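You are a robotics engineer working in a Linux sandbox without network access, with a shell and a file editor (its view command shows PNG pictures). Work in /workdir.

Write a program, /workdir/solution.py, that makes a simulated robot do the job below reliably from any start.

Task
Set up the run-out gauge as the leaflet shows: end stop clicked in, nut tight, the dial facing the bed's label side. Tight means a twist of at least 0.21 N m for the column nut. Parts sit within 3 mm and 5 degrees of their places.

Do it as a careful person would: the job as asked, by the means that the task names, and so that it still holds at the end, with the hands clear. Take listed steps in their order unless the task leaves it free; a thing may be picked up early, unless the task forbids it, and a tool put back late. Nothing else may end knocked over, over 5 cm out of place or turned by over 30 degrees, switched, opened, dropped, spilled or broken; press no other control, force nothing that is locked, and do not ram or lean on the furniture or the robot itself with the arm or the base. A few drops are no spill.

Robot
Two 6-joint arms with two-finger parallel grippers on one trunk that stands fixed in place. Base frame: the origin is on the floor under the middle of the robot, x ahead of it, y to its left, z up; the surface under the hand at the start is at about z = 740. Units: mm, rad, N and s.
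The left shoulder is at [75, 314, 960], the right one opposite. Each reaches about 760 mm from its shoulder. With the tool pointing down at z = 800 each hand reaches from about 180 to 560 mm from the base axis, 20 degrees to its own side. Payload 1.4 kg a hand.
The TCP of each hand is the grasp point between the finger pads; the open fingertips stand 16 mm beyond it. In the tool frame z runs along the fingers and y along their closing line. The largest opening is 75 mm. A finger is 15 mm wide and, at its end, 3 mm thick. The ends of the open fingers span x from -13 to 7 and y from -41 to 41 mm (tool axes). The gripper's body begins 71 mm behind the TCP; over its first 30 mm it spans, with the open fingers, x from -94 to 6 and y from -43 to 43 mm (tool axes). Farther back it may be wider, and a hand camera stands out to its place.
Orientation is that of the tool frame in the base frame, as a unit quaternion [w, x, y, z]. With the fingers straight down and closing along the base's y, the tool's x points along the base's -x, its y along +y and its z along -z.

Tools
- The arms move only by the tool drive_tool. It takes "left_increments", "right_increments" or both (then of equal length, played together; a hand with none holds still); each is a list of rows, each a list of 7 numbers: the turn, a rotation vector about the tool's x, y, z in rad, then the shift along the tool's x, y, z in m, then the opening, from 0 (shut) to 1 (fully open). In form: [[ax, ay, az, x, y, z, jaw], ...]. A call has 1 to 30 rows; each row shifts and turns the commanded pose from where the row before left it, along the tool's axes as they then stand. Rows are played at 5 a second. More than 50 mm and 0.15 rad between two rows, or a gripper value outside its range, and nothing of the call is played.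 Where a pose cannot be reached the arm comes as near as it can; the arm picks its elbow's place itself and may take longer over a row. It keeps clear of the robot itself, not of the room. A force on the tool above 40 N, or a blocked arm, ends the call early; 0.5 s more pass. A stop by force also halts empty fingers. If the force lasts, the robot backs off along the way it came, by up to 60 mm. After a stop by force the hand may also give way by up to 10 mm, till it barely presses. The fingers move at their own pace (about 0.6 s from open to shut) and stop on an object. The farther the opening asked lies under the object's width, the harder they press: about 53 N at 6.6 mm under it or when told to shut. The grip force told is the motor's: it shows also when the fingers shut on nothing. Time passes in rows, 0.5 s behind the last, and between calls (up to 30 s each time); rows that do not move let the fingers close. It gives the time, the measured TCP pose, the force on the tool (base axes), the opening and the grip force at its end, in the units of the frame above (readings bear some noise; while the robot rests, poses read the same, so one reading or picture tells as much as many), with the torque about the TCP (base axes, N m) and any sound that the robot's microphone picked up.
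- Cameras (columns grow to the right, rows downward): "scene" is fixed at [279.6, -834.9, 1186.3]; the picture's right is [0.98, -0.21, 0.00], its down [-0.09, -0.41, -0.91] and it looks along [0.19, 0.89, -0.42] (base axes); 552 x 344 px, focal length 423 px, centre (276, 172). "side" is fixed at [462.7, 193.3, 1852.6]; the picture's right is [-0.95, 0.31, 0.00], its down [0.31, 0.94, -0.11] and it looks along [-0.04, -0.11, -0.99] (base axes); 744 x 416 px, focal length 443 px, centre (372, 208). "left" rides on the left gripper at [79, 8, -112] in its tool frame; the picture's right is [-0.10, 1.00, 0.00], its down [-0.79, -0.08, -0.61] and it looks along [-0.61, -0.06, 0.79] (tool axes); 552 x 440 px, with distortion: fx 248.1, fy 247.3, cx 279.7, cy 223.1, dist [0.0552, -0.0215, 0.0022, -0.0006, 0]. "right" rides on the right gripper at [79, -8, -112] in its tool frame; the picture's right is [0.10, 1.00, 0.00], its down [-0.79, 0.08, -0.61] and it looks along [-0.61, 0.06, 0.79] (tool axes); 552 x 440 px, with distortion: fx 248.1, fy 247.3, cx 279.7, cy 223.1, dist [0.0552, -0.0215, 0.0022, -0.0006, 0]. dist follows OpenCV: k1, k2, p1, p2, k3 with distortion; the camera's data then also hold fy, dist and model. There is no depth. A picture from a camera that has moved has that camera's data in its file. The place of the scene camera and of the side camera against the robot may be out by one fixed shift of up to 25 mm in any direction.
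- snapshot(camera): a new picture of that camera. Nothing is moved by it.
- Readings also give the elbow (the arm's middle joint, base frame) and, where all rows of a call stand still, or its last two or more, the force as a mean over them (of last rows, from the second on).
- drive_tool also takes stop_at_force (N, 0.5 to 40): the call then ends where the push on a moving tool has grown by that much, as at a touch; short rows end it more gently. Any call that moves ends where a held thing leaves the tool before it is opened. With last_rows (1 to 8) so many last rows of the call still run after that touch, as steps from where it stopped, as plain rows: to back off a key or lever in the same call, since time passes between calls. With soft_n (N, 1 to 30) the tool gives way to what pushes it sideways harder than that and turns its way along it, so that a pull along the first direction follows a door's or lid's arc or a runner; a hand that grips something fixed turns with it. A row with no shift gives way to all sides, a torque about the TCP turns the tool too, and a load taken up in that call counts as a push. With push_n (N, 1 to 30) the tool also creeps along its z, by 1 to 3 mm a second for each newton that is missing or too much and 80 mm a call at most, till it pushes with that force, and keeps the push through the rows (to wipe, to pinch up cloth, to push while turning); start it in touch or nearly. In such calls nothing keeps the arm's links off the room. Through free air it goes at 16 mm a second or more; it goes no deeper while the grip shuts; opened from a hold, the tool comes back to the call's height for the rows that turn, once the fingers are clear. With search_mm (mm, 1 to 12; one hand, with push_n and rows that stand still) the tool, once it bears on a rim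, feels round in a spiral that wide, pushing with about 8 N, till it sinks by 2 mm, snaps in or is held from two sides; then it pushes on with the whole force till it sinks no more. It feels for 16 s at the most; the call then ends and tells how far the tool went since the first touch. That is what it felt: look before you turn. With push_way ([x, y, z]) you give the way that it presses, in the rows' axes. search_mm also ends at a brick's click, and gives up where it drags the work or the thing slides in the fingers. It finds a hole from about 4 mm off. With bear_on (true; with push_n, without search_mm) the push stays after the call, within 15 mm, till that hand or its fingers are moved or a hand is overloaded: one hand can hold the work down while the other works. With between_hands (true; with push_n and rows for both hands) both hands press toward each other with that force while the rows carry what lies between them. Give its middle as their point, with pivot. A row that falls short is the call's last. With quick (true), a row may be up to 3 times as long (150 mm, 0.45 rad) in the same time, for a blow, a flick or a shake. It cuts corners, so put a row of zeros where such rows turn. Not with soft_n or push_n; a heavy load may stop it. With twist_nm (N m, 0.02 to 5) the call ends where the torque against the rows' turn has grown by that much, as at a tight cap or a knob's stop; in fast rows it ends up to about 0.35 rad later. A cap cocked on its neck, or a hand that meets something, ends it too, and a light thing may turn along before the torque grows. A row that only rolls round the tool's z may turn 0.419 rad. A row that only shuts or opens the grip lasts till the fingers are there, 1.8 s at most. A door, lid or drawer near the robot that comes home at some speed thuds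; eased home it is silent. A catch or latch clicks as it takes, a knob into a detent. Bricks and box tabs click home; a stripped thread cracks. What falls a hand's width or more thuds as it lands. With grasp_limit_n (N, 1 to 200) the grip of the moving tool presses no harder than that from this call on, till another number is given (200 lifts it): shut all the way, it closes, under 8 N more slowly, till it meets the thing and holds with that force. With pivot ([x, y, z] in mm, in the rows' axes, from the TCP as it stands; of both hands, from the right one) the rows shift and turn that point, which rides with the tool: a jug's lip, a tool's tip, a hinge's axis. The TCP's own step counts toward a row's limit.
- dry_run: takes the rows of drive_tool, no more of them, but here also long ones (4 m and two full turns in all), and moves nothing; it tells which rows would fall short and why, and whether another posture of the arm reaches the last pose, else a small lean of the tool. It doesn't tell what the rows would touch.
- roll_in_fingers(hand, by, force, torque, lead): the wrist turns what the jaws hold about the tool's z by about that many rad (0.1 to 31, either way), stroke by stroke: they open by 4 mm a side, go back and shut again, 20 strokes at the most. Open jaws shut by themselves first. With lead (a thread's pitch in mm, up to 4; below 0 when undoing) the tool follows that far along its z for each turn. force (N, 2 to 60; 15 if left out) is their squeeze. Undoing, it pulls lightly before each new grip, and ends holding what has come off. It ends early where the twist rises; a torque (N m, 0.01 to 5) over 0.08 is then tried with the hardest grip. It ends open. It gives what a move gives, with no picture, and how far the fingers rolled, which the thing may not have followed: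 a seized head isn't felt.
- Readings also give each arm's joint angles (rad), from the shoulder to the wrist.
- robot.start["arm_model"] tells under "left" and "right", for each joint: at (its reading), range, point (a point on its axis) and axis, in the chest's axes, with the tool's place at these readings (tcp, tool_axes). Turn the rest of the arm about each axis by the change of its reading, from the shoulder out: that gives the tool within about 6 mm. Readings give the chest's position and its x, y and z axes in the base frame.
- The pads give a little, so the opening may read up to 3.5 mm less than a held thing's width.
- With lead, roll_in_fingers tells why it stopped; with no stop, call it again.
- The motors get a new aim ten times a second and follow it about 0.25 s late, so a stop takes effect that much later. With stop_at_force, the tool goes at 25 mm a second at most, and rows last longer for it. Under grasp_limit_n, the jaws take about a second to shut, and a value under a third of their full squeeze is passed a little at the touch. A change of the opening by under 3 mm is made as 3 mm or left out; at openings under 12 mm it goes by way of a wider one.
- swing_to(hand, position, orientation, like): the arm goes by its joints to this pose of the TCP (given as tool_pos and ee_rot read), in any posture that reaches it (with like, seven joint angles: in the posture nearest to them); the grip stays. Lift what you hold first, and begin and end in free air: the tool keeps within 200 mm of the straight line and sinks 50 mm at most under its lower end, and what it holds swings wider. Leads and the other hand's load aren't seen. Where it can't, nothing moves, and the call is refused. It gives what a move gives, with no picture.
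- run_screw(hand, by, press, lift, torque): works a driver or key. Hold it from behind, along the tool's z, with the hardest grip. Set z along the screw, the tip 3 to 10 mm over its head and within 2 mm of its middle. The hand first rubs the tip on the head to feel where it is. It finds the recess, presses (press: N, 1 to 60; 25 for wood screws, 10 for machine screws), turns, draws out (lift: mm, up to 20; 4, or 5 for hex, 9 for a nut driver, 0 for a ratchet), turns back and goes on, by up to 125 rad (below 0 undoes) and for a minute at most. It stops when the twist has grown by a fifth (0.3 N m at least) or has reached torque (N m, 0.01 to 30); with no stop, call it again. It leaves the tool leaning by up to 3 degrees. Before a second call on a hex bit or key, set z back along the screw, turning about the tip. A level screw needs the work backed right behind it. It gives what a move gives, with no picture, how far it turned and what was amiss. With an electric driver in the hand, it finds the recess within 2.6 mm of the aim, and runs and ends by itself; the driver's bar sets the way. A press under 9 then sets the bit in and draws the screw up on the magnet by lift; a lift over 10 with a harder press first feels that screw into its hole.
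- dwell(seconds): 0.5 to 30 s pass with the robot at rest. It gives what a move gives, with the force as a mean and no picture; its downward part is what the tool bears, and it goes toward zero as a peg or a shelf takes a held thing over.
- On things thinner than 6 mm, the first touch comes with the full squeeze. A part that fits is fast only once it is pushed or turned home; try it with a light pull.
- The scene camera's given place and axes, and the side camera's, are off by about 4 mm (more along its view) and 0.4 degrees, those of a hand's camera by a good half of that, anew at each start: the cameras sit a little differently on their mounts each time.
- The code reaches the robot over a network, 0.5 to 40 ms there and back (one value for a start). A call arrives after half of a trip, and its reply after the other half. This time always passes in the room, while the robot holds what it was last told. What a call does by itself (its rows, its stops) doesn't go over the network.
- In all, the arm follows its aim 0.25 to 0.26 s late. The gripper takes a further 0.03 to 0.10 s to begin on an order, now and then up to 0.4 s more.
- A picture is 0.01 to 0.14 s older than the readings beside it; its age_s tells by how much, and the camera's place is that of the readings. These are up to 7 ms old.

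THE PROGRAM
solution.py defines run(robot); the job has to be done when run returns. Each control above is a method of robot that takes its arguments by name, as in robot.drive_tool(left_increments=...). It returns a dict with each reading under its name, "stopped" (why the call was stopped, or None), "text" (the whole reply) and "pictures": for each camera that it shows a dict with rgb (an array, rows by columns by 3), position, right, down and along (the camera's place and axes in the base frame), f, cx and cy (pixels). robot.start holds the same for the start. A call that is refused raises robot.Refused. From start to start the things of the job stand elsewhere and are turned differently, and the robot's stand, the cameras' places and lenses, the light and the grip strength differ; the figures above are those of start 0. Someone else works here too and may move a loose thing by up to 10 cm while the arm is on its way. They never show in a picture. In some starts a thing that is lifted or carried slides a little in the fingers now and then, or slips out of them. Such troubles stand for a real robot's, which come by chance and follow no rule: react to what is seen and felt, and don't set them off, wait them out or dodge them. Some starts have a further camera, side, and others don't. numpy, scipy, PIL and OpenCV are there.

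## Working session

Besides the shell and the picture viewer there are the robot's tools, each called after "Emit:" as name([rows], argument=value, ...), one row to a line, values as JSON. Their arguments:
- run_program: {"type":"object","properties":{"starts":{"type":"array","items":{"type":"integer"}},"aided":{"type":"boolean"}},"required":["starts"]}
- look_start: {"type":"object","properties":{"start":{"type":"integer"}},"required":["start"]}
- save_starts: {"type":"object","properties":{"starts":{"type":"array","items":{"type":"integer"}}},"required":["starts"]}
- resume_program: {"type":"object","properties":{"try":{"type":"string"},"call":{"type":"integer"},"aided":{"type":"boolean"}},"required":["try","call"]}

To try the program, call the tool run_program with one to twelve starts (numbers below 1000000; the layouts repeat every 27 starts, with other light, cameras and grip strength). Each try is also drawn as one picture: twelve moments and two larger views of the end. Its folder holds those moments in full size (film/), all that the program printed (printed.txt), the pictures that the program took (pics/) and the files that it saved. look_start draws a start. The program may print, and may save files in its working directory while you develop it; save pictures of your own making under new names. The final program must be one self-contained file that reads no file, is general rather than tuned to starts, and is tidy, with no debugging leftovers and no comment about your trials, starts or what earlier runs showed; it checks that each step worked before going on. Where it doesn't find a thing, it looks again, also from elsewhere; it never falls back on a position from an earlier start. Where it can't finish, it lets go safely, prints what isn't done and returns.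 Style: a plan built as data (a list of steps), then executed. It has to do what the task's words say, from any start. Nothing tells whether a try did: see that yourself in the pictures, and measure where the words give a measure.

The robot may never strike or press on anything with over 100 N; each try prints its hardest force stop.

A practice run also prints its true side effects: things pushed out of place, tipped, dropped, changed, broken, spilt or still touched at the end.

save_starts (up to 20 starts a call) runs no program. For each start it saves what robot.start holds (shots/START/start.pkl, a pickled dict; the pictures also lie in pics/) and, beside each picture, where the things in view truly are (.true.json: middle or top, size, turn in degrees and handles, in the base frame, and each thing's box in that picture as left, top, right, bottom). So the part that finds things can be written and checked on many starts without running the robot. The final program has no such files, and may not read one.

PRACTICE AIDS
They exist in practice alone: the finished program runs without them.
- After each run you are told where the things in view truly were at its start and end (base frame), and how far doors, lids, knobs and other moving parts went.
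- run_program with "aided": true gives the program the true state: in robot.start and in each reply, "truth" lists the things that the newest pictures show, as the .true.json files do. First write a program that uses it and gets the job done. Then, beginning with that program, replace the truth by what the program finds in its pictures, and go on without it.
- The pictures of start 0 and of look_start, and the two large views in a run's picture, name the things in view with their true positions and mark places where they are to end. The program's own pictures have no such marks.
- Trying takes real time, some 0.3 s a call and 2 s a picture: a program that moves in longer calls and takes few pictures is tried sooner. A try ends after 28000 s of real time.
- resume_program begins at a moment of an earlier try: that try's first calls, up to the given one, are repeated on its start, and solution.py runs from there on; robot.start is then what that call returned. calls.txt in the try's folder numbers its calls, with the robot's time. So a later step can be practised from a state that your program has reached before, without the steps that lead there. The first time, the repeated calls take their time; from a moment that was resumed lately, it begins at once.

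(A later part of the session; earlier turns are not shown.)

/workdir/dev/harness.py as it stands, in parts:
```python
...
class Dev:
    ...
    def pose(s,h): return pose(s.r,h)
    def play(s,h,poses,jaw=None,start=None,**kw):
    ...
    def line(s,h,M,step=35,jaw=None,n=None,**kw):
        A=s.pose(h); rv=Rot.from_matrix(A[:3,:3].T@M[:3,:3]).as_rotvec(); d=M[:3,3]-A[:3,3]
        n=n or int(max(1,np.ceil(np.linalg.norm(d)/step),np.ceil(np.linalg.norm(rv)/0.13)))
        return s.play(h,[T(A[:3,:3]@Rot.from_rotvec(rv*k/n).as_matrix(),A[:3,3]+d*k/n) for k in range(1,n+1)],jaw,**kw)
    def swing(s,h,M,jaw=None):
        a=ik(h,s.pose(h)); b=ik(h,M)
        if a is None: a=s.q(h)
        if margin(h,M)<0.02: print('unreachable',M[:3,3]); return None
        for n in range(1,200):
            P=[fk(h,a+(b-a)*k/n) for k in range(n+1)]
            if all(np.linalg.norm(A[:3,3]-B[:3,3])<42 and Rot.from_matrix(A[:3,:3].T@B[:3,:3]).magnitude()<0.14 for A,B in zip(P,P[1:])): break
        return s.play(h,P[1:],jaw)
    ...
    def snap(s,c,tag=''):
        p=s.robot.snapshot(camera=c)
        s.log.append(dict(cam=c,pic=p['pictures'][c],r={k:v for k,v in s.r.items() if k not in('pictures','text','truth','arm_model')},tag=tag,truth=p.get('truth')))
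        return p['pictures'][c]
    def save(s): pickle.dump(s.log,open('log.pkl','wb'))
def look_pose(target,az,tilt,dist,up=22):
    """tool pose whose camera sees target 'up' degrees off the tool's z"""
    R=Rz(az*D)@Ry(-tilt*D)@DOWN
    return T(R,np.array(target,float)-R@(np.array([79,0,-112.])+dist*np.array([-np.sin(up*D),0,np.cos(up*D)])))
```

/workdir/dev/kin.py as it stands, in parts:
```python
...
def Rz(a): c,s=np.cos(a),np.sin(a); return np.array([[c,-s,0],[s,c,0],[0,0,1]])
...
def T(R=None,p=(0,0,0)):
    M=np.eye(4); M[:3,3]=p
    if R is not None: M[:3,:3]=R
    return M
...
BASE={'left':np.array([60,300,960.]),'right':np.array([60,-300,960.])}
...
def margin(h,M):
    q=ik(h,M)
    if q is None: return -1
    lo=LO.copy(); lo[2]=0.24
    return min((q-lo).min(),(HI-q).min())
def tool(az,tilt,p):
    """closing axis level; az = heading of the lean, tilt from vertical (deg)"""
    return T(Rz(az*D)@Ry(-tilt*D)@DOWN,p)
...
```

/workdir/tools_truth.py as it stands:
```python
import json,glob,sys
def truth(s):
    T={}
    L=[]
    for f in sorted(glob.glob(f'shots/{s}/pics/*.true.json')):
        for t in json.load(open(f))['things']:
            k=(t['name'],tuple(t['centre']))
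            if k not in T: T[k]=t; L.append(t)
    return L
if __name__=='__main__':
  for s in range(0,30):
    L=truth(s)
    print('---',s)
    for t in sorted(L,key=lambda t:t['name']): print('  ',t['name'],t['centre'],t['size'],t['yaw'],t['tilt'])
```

View /workdir/v/t.png

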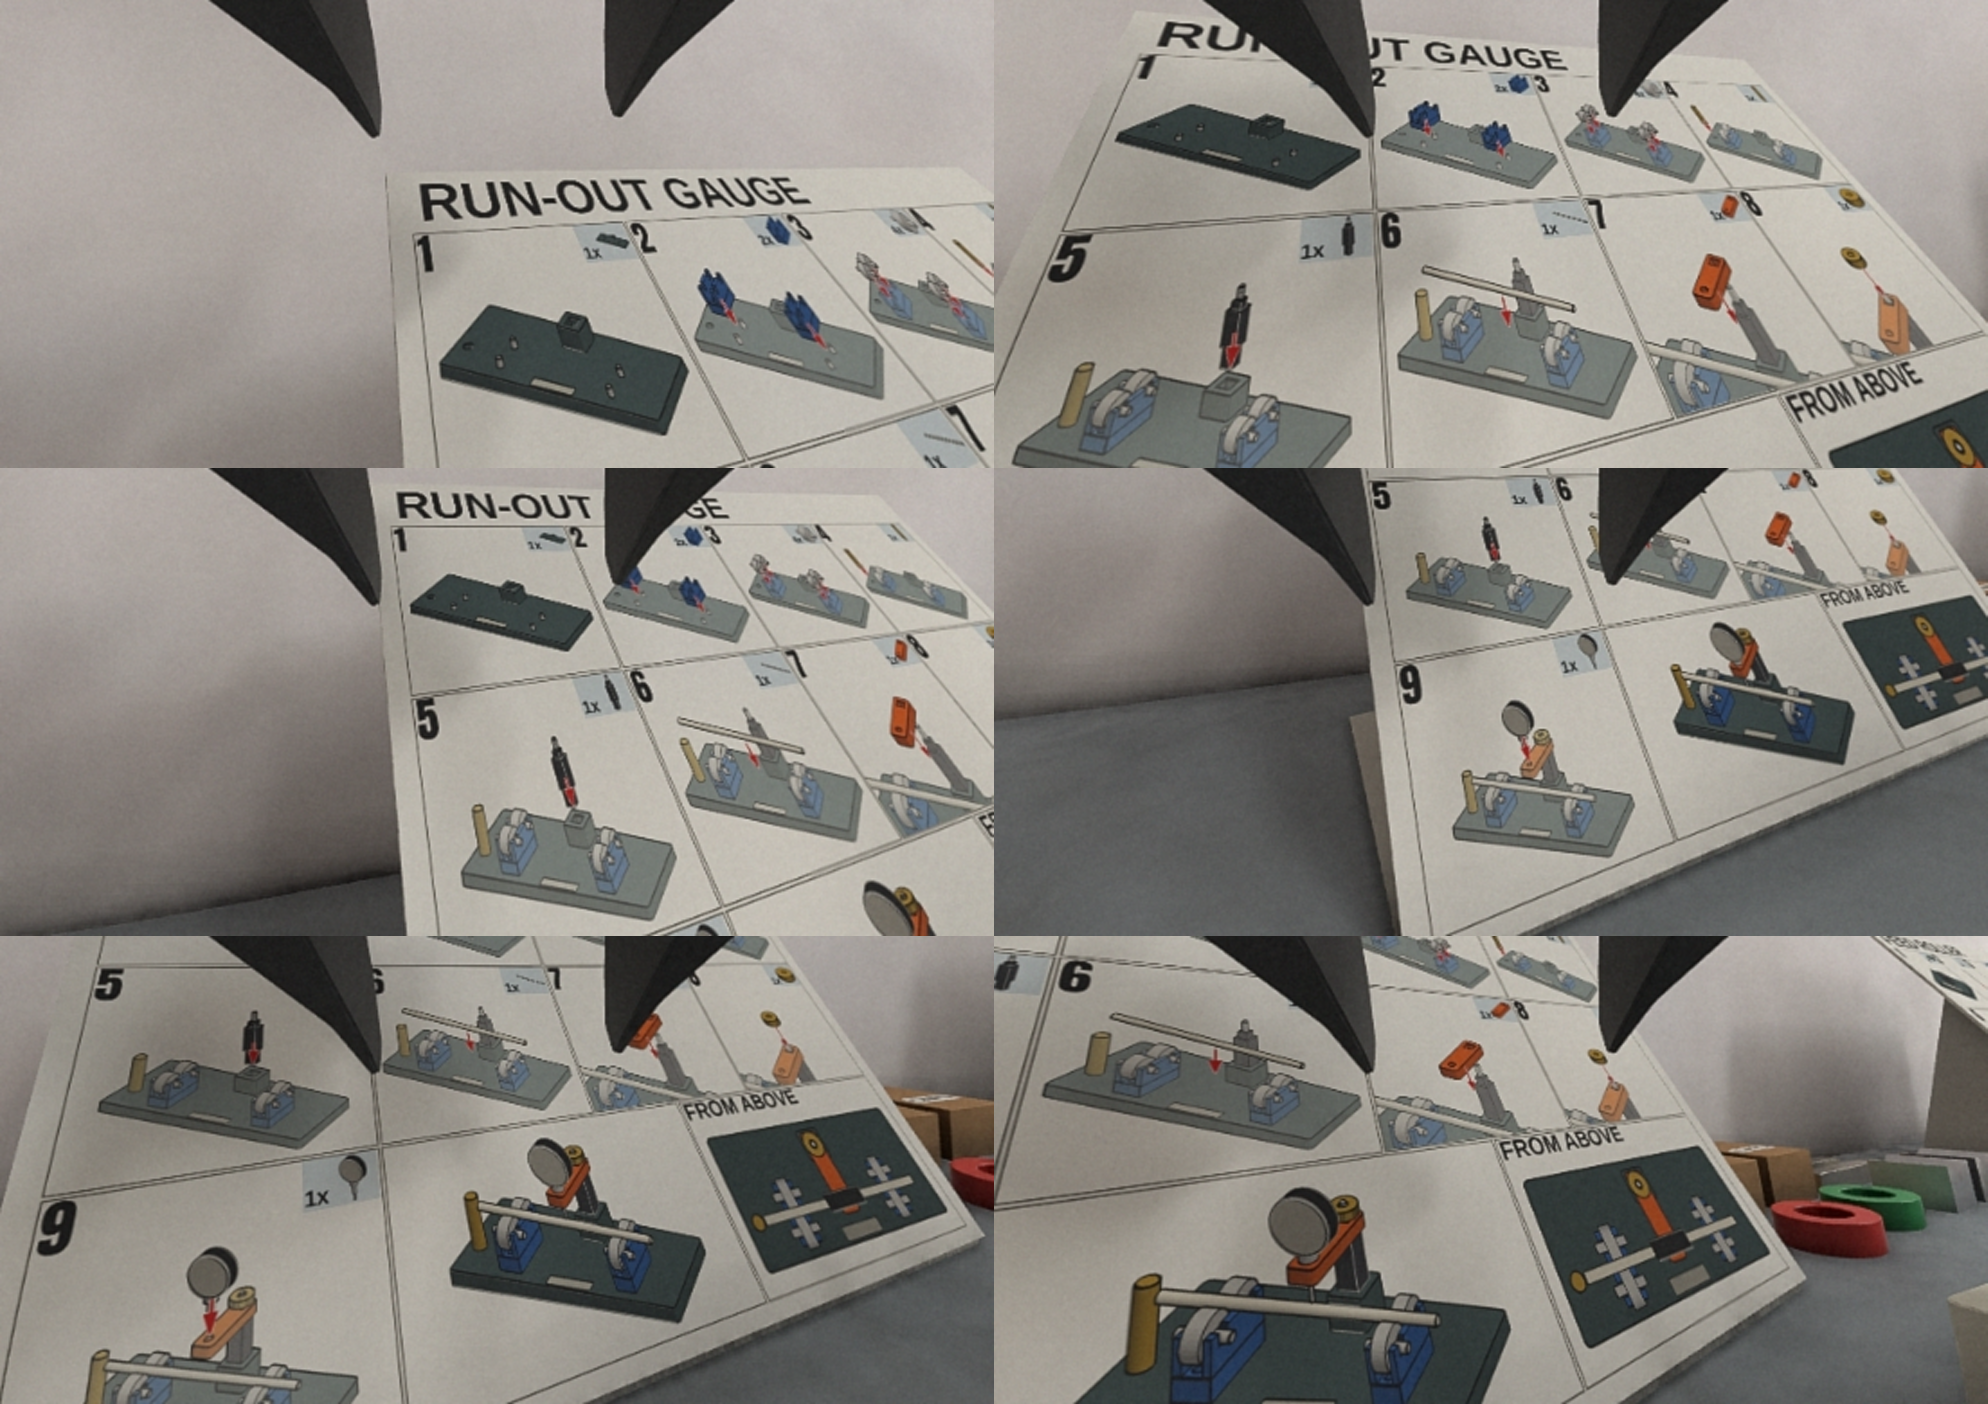

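```bash
cd /workdir
cat > dev/e2.py <<'E'
def run(robot):
    d=Dev(robot)
    tr=robot.start['truth']
    def get(n,i=0): return [t for t in tr if t['name']==n][i]
    def around(h,tag,t,views,dist,zmin):
        t=np.array(t,float); b=t-BASE[h]; a0=np.arctan2(b[1],b[0])/D
        for az,tilt,up in views:
            for dd in range(dist,dist+150,10):
                M=look_pose(t,a0+az,tilt,dd,up)
                if M[2,3]>zmin and (M@[79,0,-112,1])[2]>zmin+20: break
            if margin(h,M)<0.05: print('no',tag,az,tilt); continue
            d.swing(h,M); d.snap(h,tag)
    V=[(-90,0,15),(-45,10,25),(0,0,8),(0,35,25),(45,10,25),(90,0,15)]
    def up(h): 
        M=d.pose(h); M[2,3]=930; d.line(h,M)
    around('left','stand',get('roller stand',0)['centre'],V,140,820); up('left')
    c=np.mean([t['centre'] for t in tr if t['name']=='steel roller'],0)
    around('left','rollers',c,V,150,830); up('left')
    bed=get('gauge bed'); B=T(Rz(bed['yaw']*D),bed['centre'])
    around('left','bed',bed['centre'],[(-60,20,20),(-30,20,20),(0,20,15),(30,10,15),(60,10,15),(30,40,15),(90,10,20)],220,850)
    around('left','pins',(B@[-90,-15,-7,1])[:3],[(30,0,15),(0,30,20),(60,10,20)],140,830)
    around('left','socket',(B@[0,38,20,1])[:3],[(30,10,15),(0,30,20),(60,30,20)],140,830)
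    up('left'); d.swing('left',tool(30,0,[250,480,960]))
    around('right','arm',get('dial arm')['centre'],V,150,800); up('right')
    around('right','nut',get('column nut')['centre'],V,140,800); up('right')
    around('right','dial',get('small dial indicator')['centre'],V,150,800); up('right')
    around('right','col',get('square column')['centre'],[(-45,30,25),(0,20,15),(0,50,20),(45,30,25)],150,895); up('right')
    around('right','bar',get('test bar')['centre'],[(-45,10,25),(0,10,15),(45,10,25)],200,850); up('right')
    around('right','bed',bed['centre'],[(60,20,20),(30,20,20),(0,20,15),(-30,10,15),(-60,10,15),(-30,40,15),(-90,10,20)],220,900)
    for j in (1,0.75,0.5,0.25,0):
        d.play('right',[d.pose('right')],j); print(d.r['right_grip_width']); d.snap('right','jaw')
    d.save()
E
cat dev/kin.py dev/harness.py dev/e2.py > solution.py
```

```text
(no output)
```

Emit:
run_program(starts=[19], aided=true)

```text
start 19: the program ran to its end; ended at 133 s after 127 calls; force stops 0; side effects: none; picture: runs/007_start19/film.png
truly, at the start (base frame, mm): gauge bed middle [435.0, -2.0, 763.0], turned -79.0 degrees; roller stand middle [283.0, 239.0, 760.0], turned -16.0 degrees; roller stand middle [467.0, 349.0, 760.0], turned 118.0 degrees; steel roller middle [400.0, 224.0, 775.0], turned -87.0 degrees; steel roller middle [446.0, 227.0, 775.0], turned -87.0 degrees; steel roller middle [492.0, 229.0, 775.0], turned -87.0 degrees; steel roller middle [538.0, 231.0, 775.0], turned -87.0 degrees; square column middle [456.0, -315.0, 808.0], turned -121.0 degrees; test bar middle [294.0, -22.0, 764.0], turned -86.0 degrees; dial arm middle [238.0, -209.0, 747.0], turned -7.0 degrees; small dial indicator middle [330.0, -431.0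, 749.0], turned -27.0 degrees; brass end stop middle [488.0, -262.0, 805.0], turned -121.0 degrees; column nut middle [263.0, -370.0, 747.0], turned -176.0 degrees; nylon bar rest middle [294.0, -22.0, 753.0], turned -86.0 degrees; nylon gauge holder middle [456.0, -315.0, 761.0], turned -121.0 degrees; nylon roller holder middle [469.0, 228.0, 760.0], turned -87.0 degrees
truly, at the end (base frame, mm): gauge bed middle [435.0, -2.0, 763.0], turned -79.0 degrees; roller stand middle [283.0, 239.0, 760.0], turned -16.0 degrees; roller stand middle [467.0, 349.0, 760.0], turned 118.0 degrees; steel roller middle [400.0, 224.0, 775.0], turned -87.0 degrees; steel roller middle [446.0, 227.0, 775.0], turned -87.0 degrees; steel roller middle [492.0, 229.0, 775.0], turned -87.0 degrees; steel roller middle [538.0, 231.0, 775.0], turned -87.0 degrees; square column middle [456.0, -315.0, 808.0], turned -121.0 degrees; test bar middle [294.0, -22.0, 764.0], turned -86.0 degrees; dial arm middle [238.0, -209.0, 747.0], turned -7.0 degrees; small dial indicator middle [330.0, -431.0, 749.0], turned -27.0 degrees; brass end stop middle [488.0, -262.0, 805.0], turned -121.0 degrees; column nut middle [263.0, -370.0, 747.0], turned -176.0 degrees; nylon bar rest middle [294.0, -22.0, 753.0], turned -86.0 degrees; nylon roller holder middle [469.0, 228.0, 760.0], turned -87.0 degrees; leaflet middle [764.0, 34.0, 873.0], turned -89.0 degrees
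no socket 30 10
no arm 0 35
no nut 0 35
74.9
56.0
38.1
18.9
0.0
```

```bash
cd /workdir; cat > dev/mont.py <<'E'
import pickle,sys,cv2,numpy as np
def mont(ims,cols,fn):
    ims=list(ims)
    while len(ims)%cols: ims.append(ims[0]*0)
    cv2.imwrite(fn,np.vstack([np.hstack(ims[i:i+cols]) for i in range(0,len(ims),cols)]))
if __name__=='__main__':
    L=pickle.load(open(sys.argv[1]+'/log.pkl','rb')); tags=sys.argv[2].split(','); x0,y0,x1,y1,k,cols=map(float,sys.argv[3].split(','))
    ims=[]
    for i,e in enumerate(L):
        if e['tag'] in tags or str(i) in tags:
            im=cv2.resize(e['pic']['rgb'][int(y0):int(y1),int(x0):int(x1),::-1],None,fx=k,fy=k,interpolation=cv2.INTER_CUBIC)
            if len(sys.argv)>4: im=(255*(im/255.)**float(sys.argv[4])).astype(np.uint8)
            cv2.putText(im,str(i),(5,20),0,0.7,(0,255,255),2); ims.append(im)
    mont(ims,int(cols),'v/t.png')
E
python3 dev/mont.py runs/007_start19 stand 190,10,370,210,3,3 0.7
```

```text
(no output)
```

View /workdir/v/t.png

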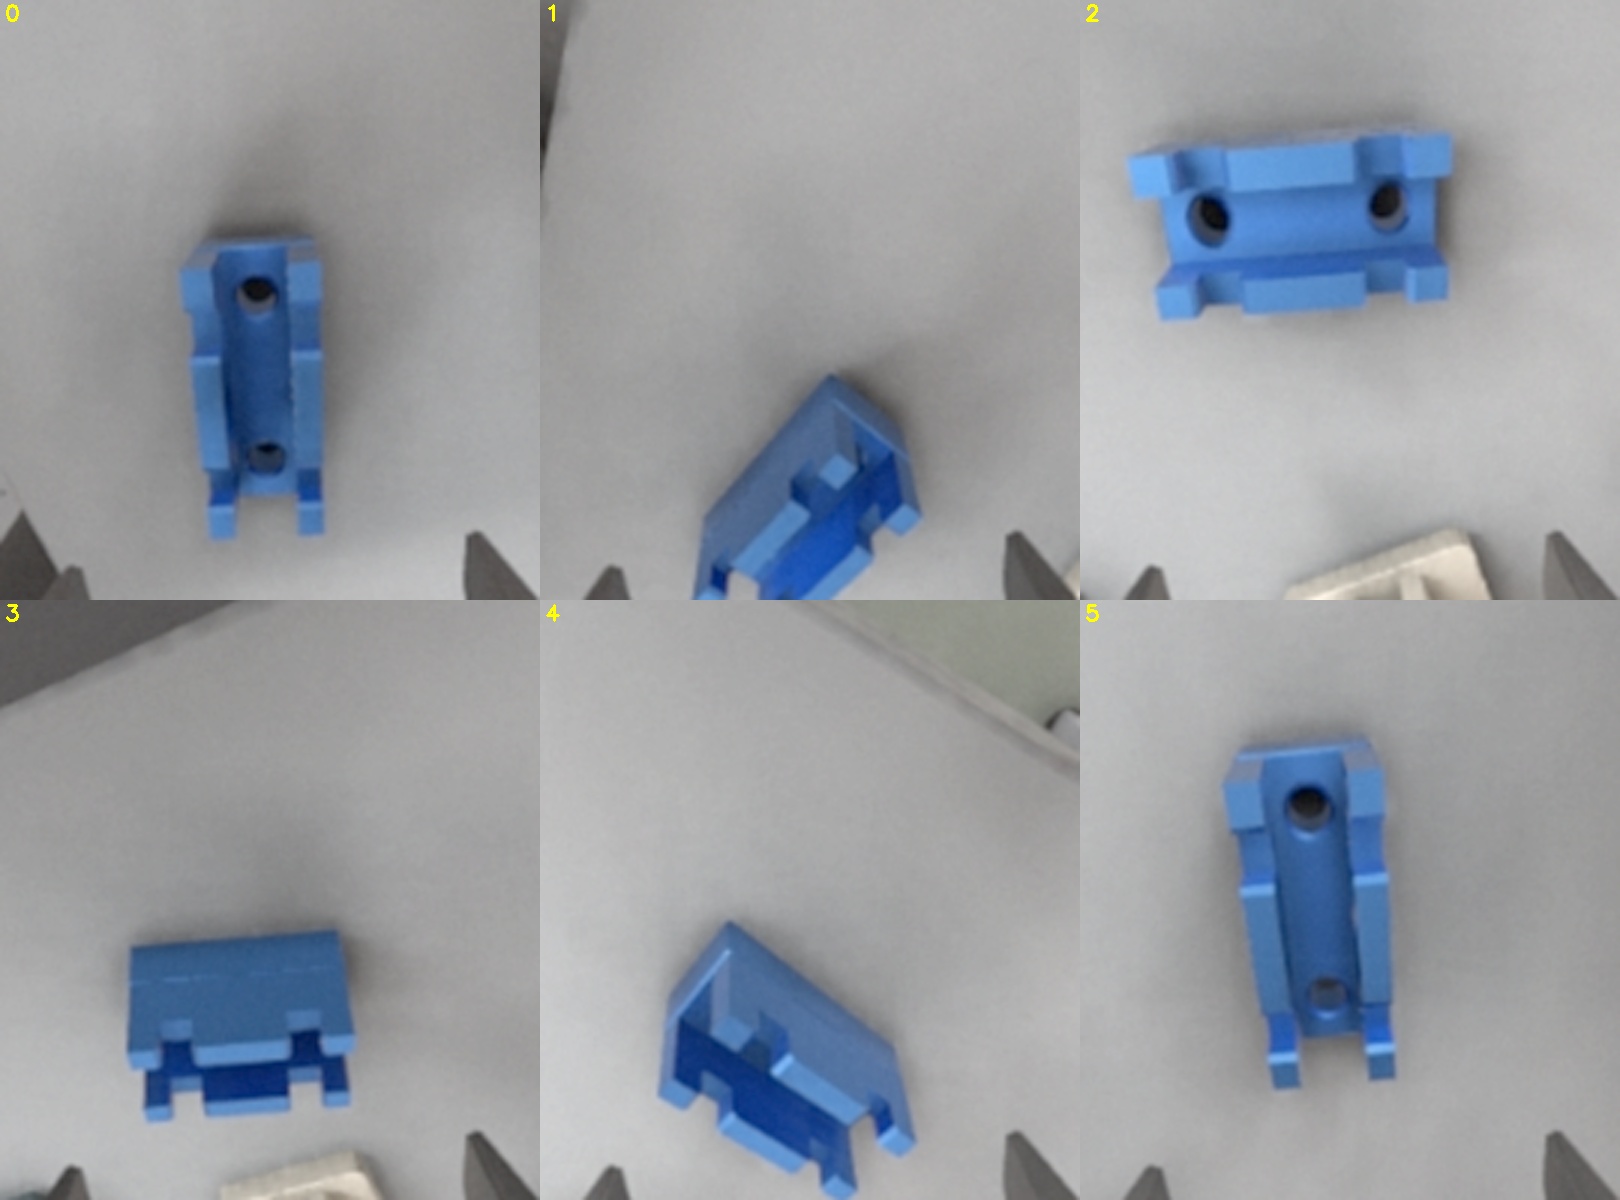

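```bash
cd /workdir; python3 dev/mont.py runs/007_start19 rollers 120,0,440,250,2,3 0.9; cp v/t.png v/t1.png; python3 dev/mont.py runs/007_start19 col,dial 180,20,380,260,2.2,4 0.8; cp v/t.png v/t2.png
```

```text
(no output)
```

View /workdir/v/t1.png

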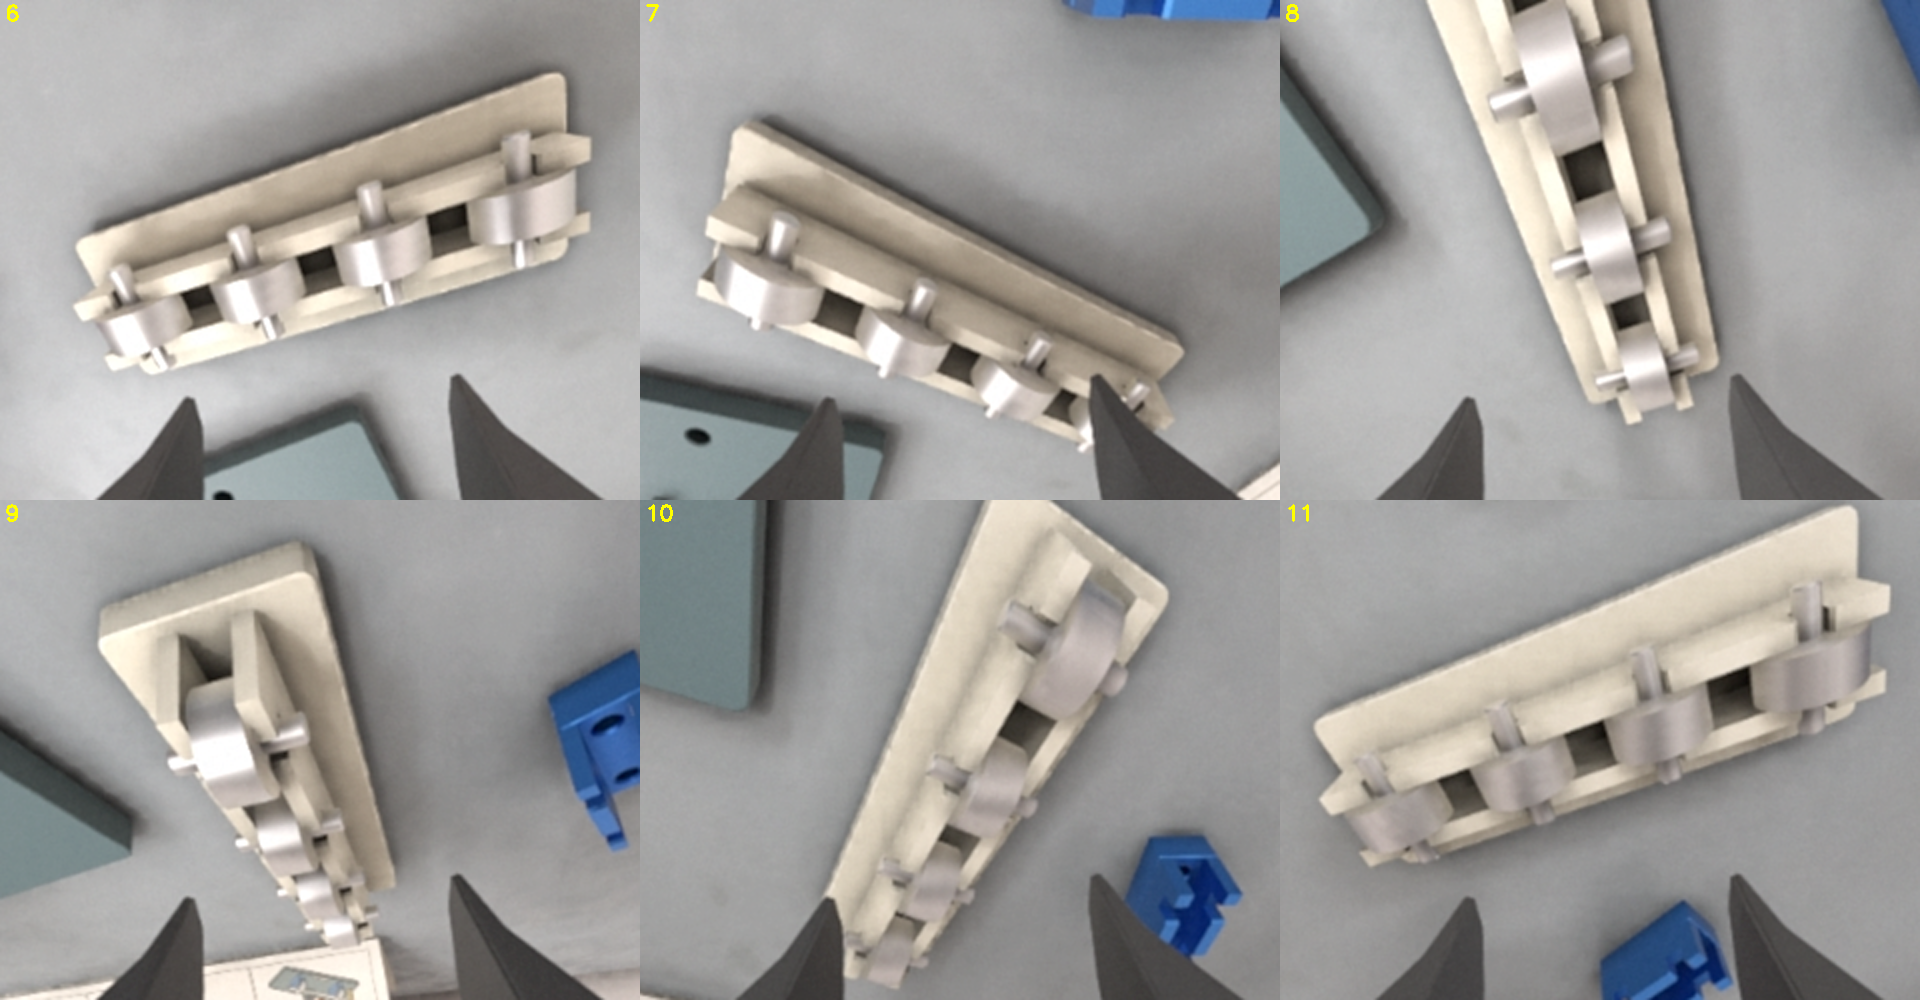

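View /workdir/v/t2.png

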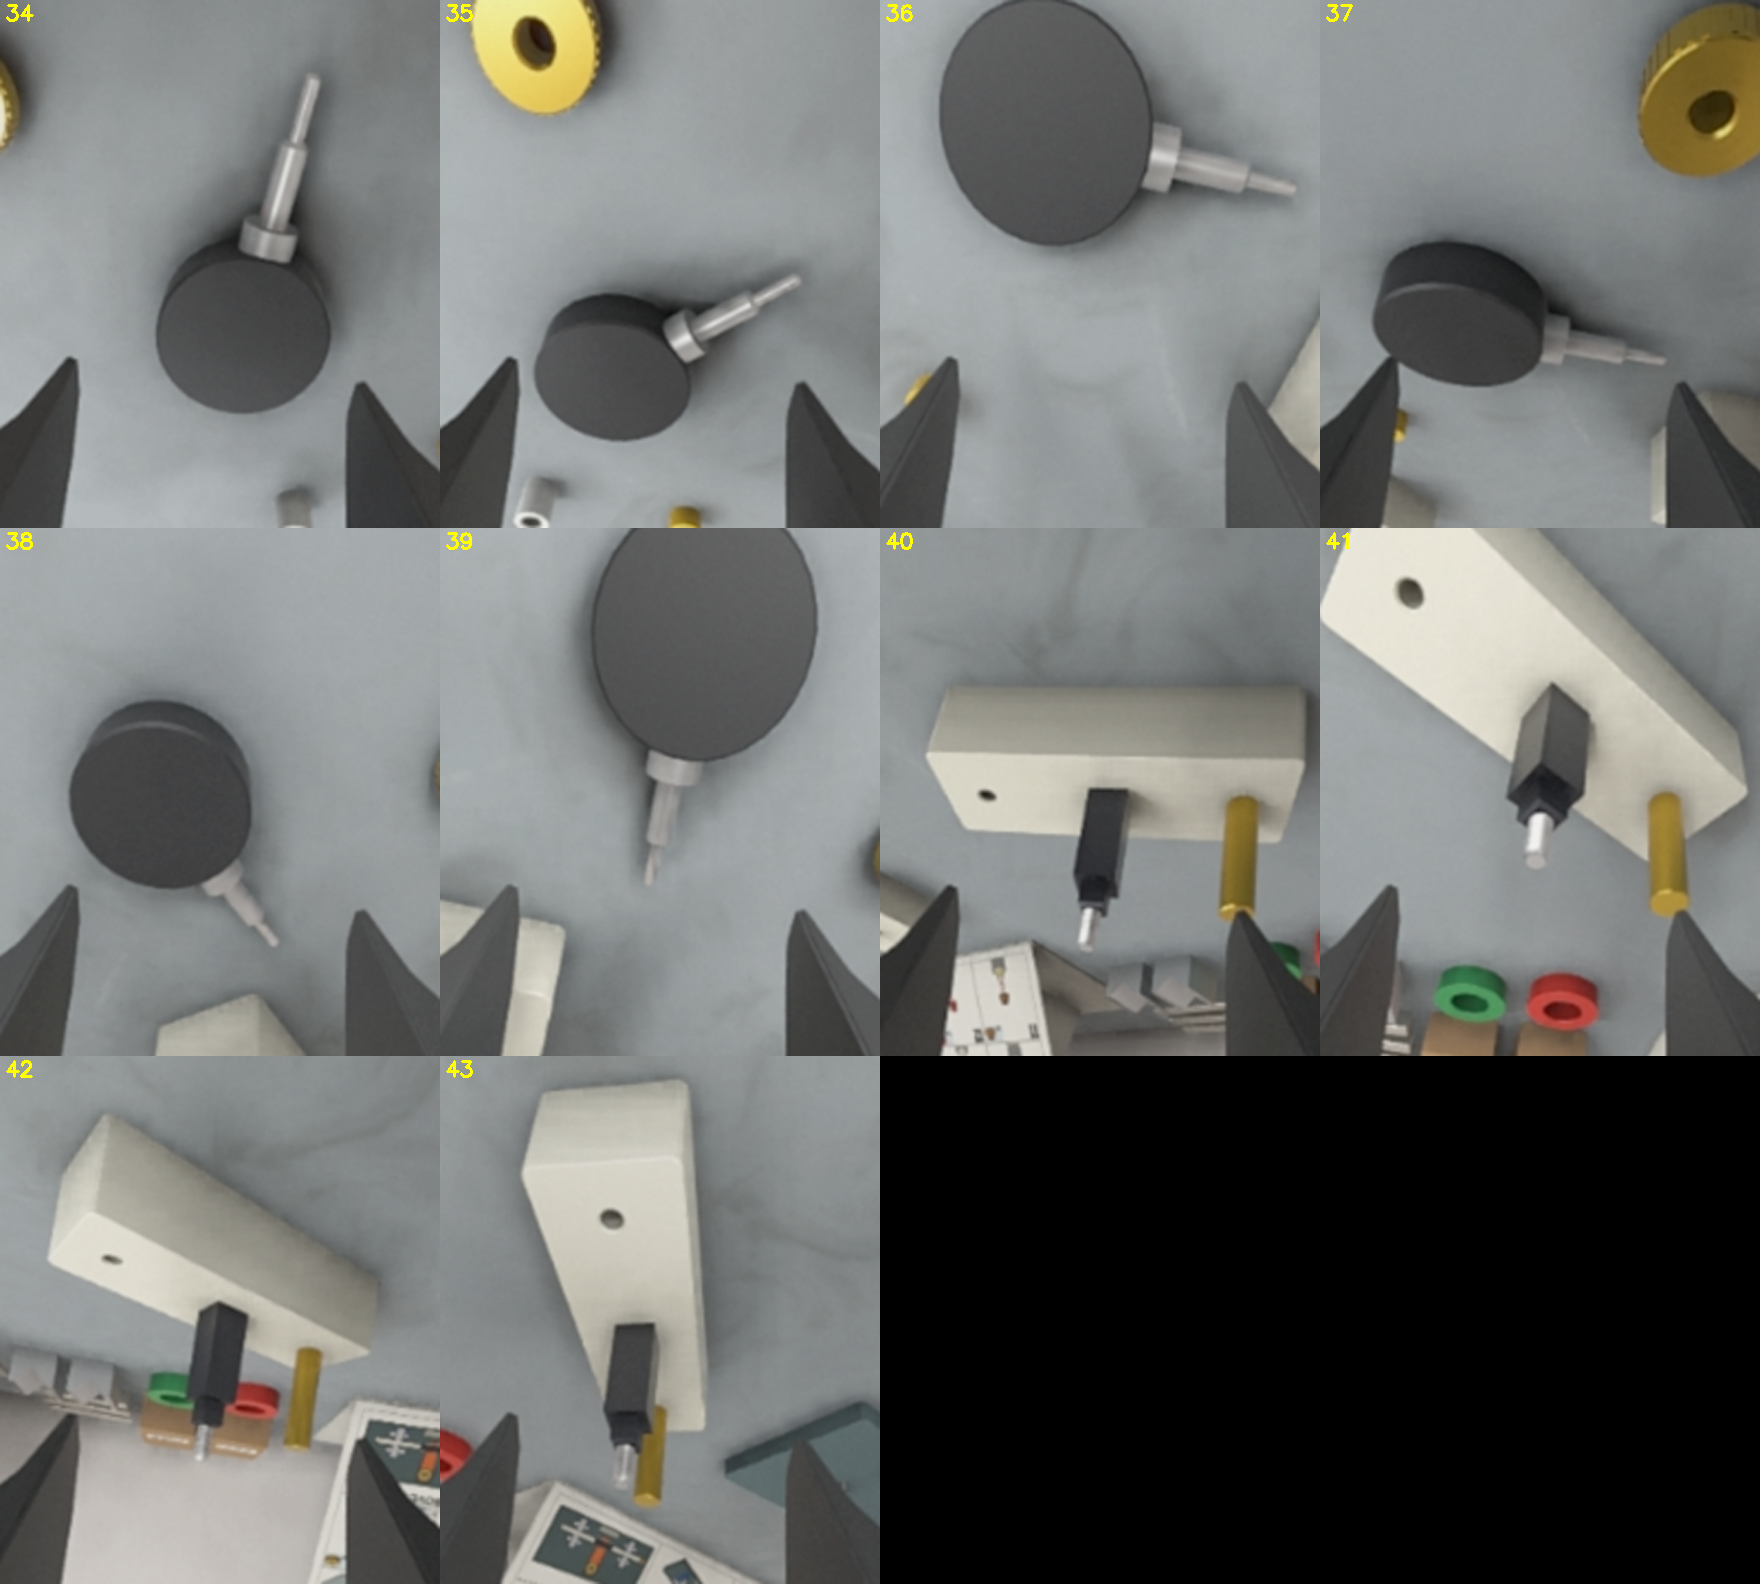

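```bash
cd /workdir; python3 dev/mont.py runs/007_start19 19,20,21,22,23,24,26,28,29,44,45,46 160,0,400,220,2,4 0.8; python3 - <<'E'
import json,cv2,numpy as np,pickle,sys
sys.path.insert(0,'dev')
from mont import mont
from tools_truth import truth
# plan view (z=750) from the side camera around each dial, + leaflet check
ims=[]
for s in range(27):
    d=pickle.load(open(f'shots/{s}/start.pkl','rb')); t=[t for t in truth(s) if 'dial ind' in t['name']][0]
    row=[]
    for cam in ('side','scene'):
        c=d['pictures'][cam]
        X,Y=np.meshgrid(np.arange(-60,60,1.),np.arange(-60,60,1.)); P=np.stack([t['centre'][0]-Y,t['centre'][1]-X,755+0*X],-1)-c['position']
        z=P@c['along']; u=P@c['right']/z*c['f']+c['cx']; v=P@c['down']/z*c['f']+c['cy']
        row.append(cv2.remap(c['rgb'][...,::-1].copy(),u.astype('f4'),v.astype('f4'),cv2.INTER_CUBIC))
    im=np.hstack(row); cv2.putText(im,'%d y%d t%d'%(s,t['yaw'],t['tilt']),(2,12),0,0.45,(0,255,255),1); ims.append(im)
mont(ims,6,'v/t2.png')
E
```

```text
(no output)
```

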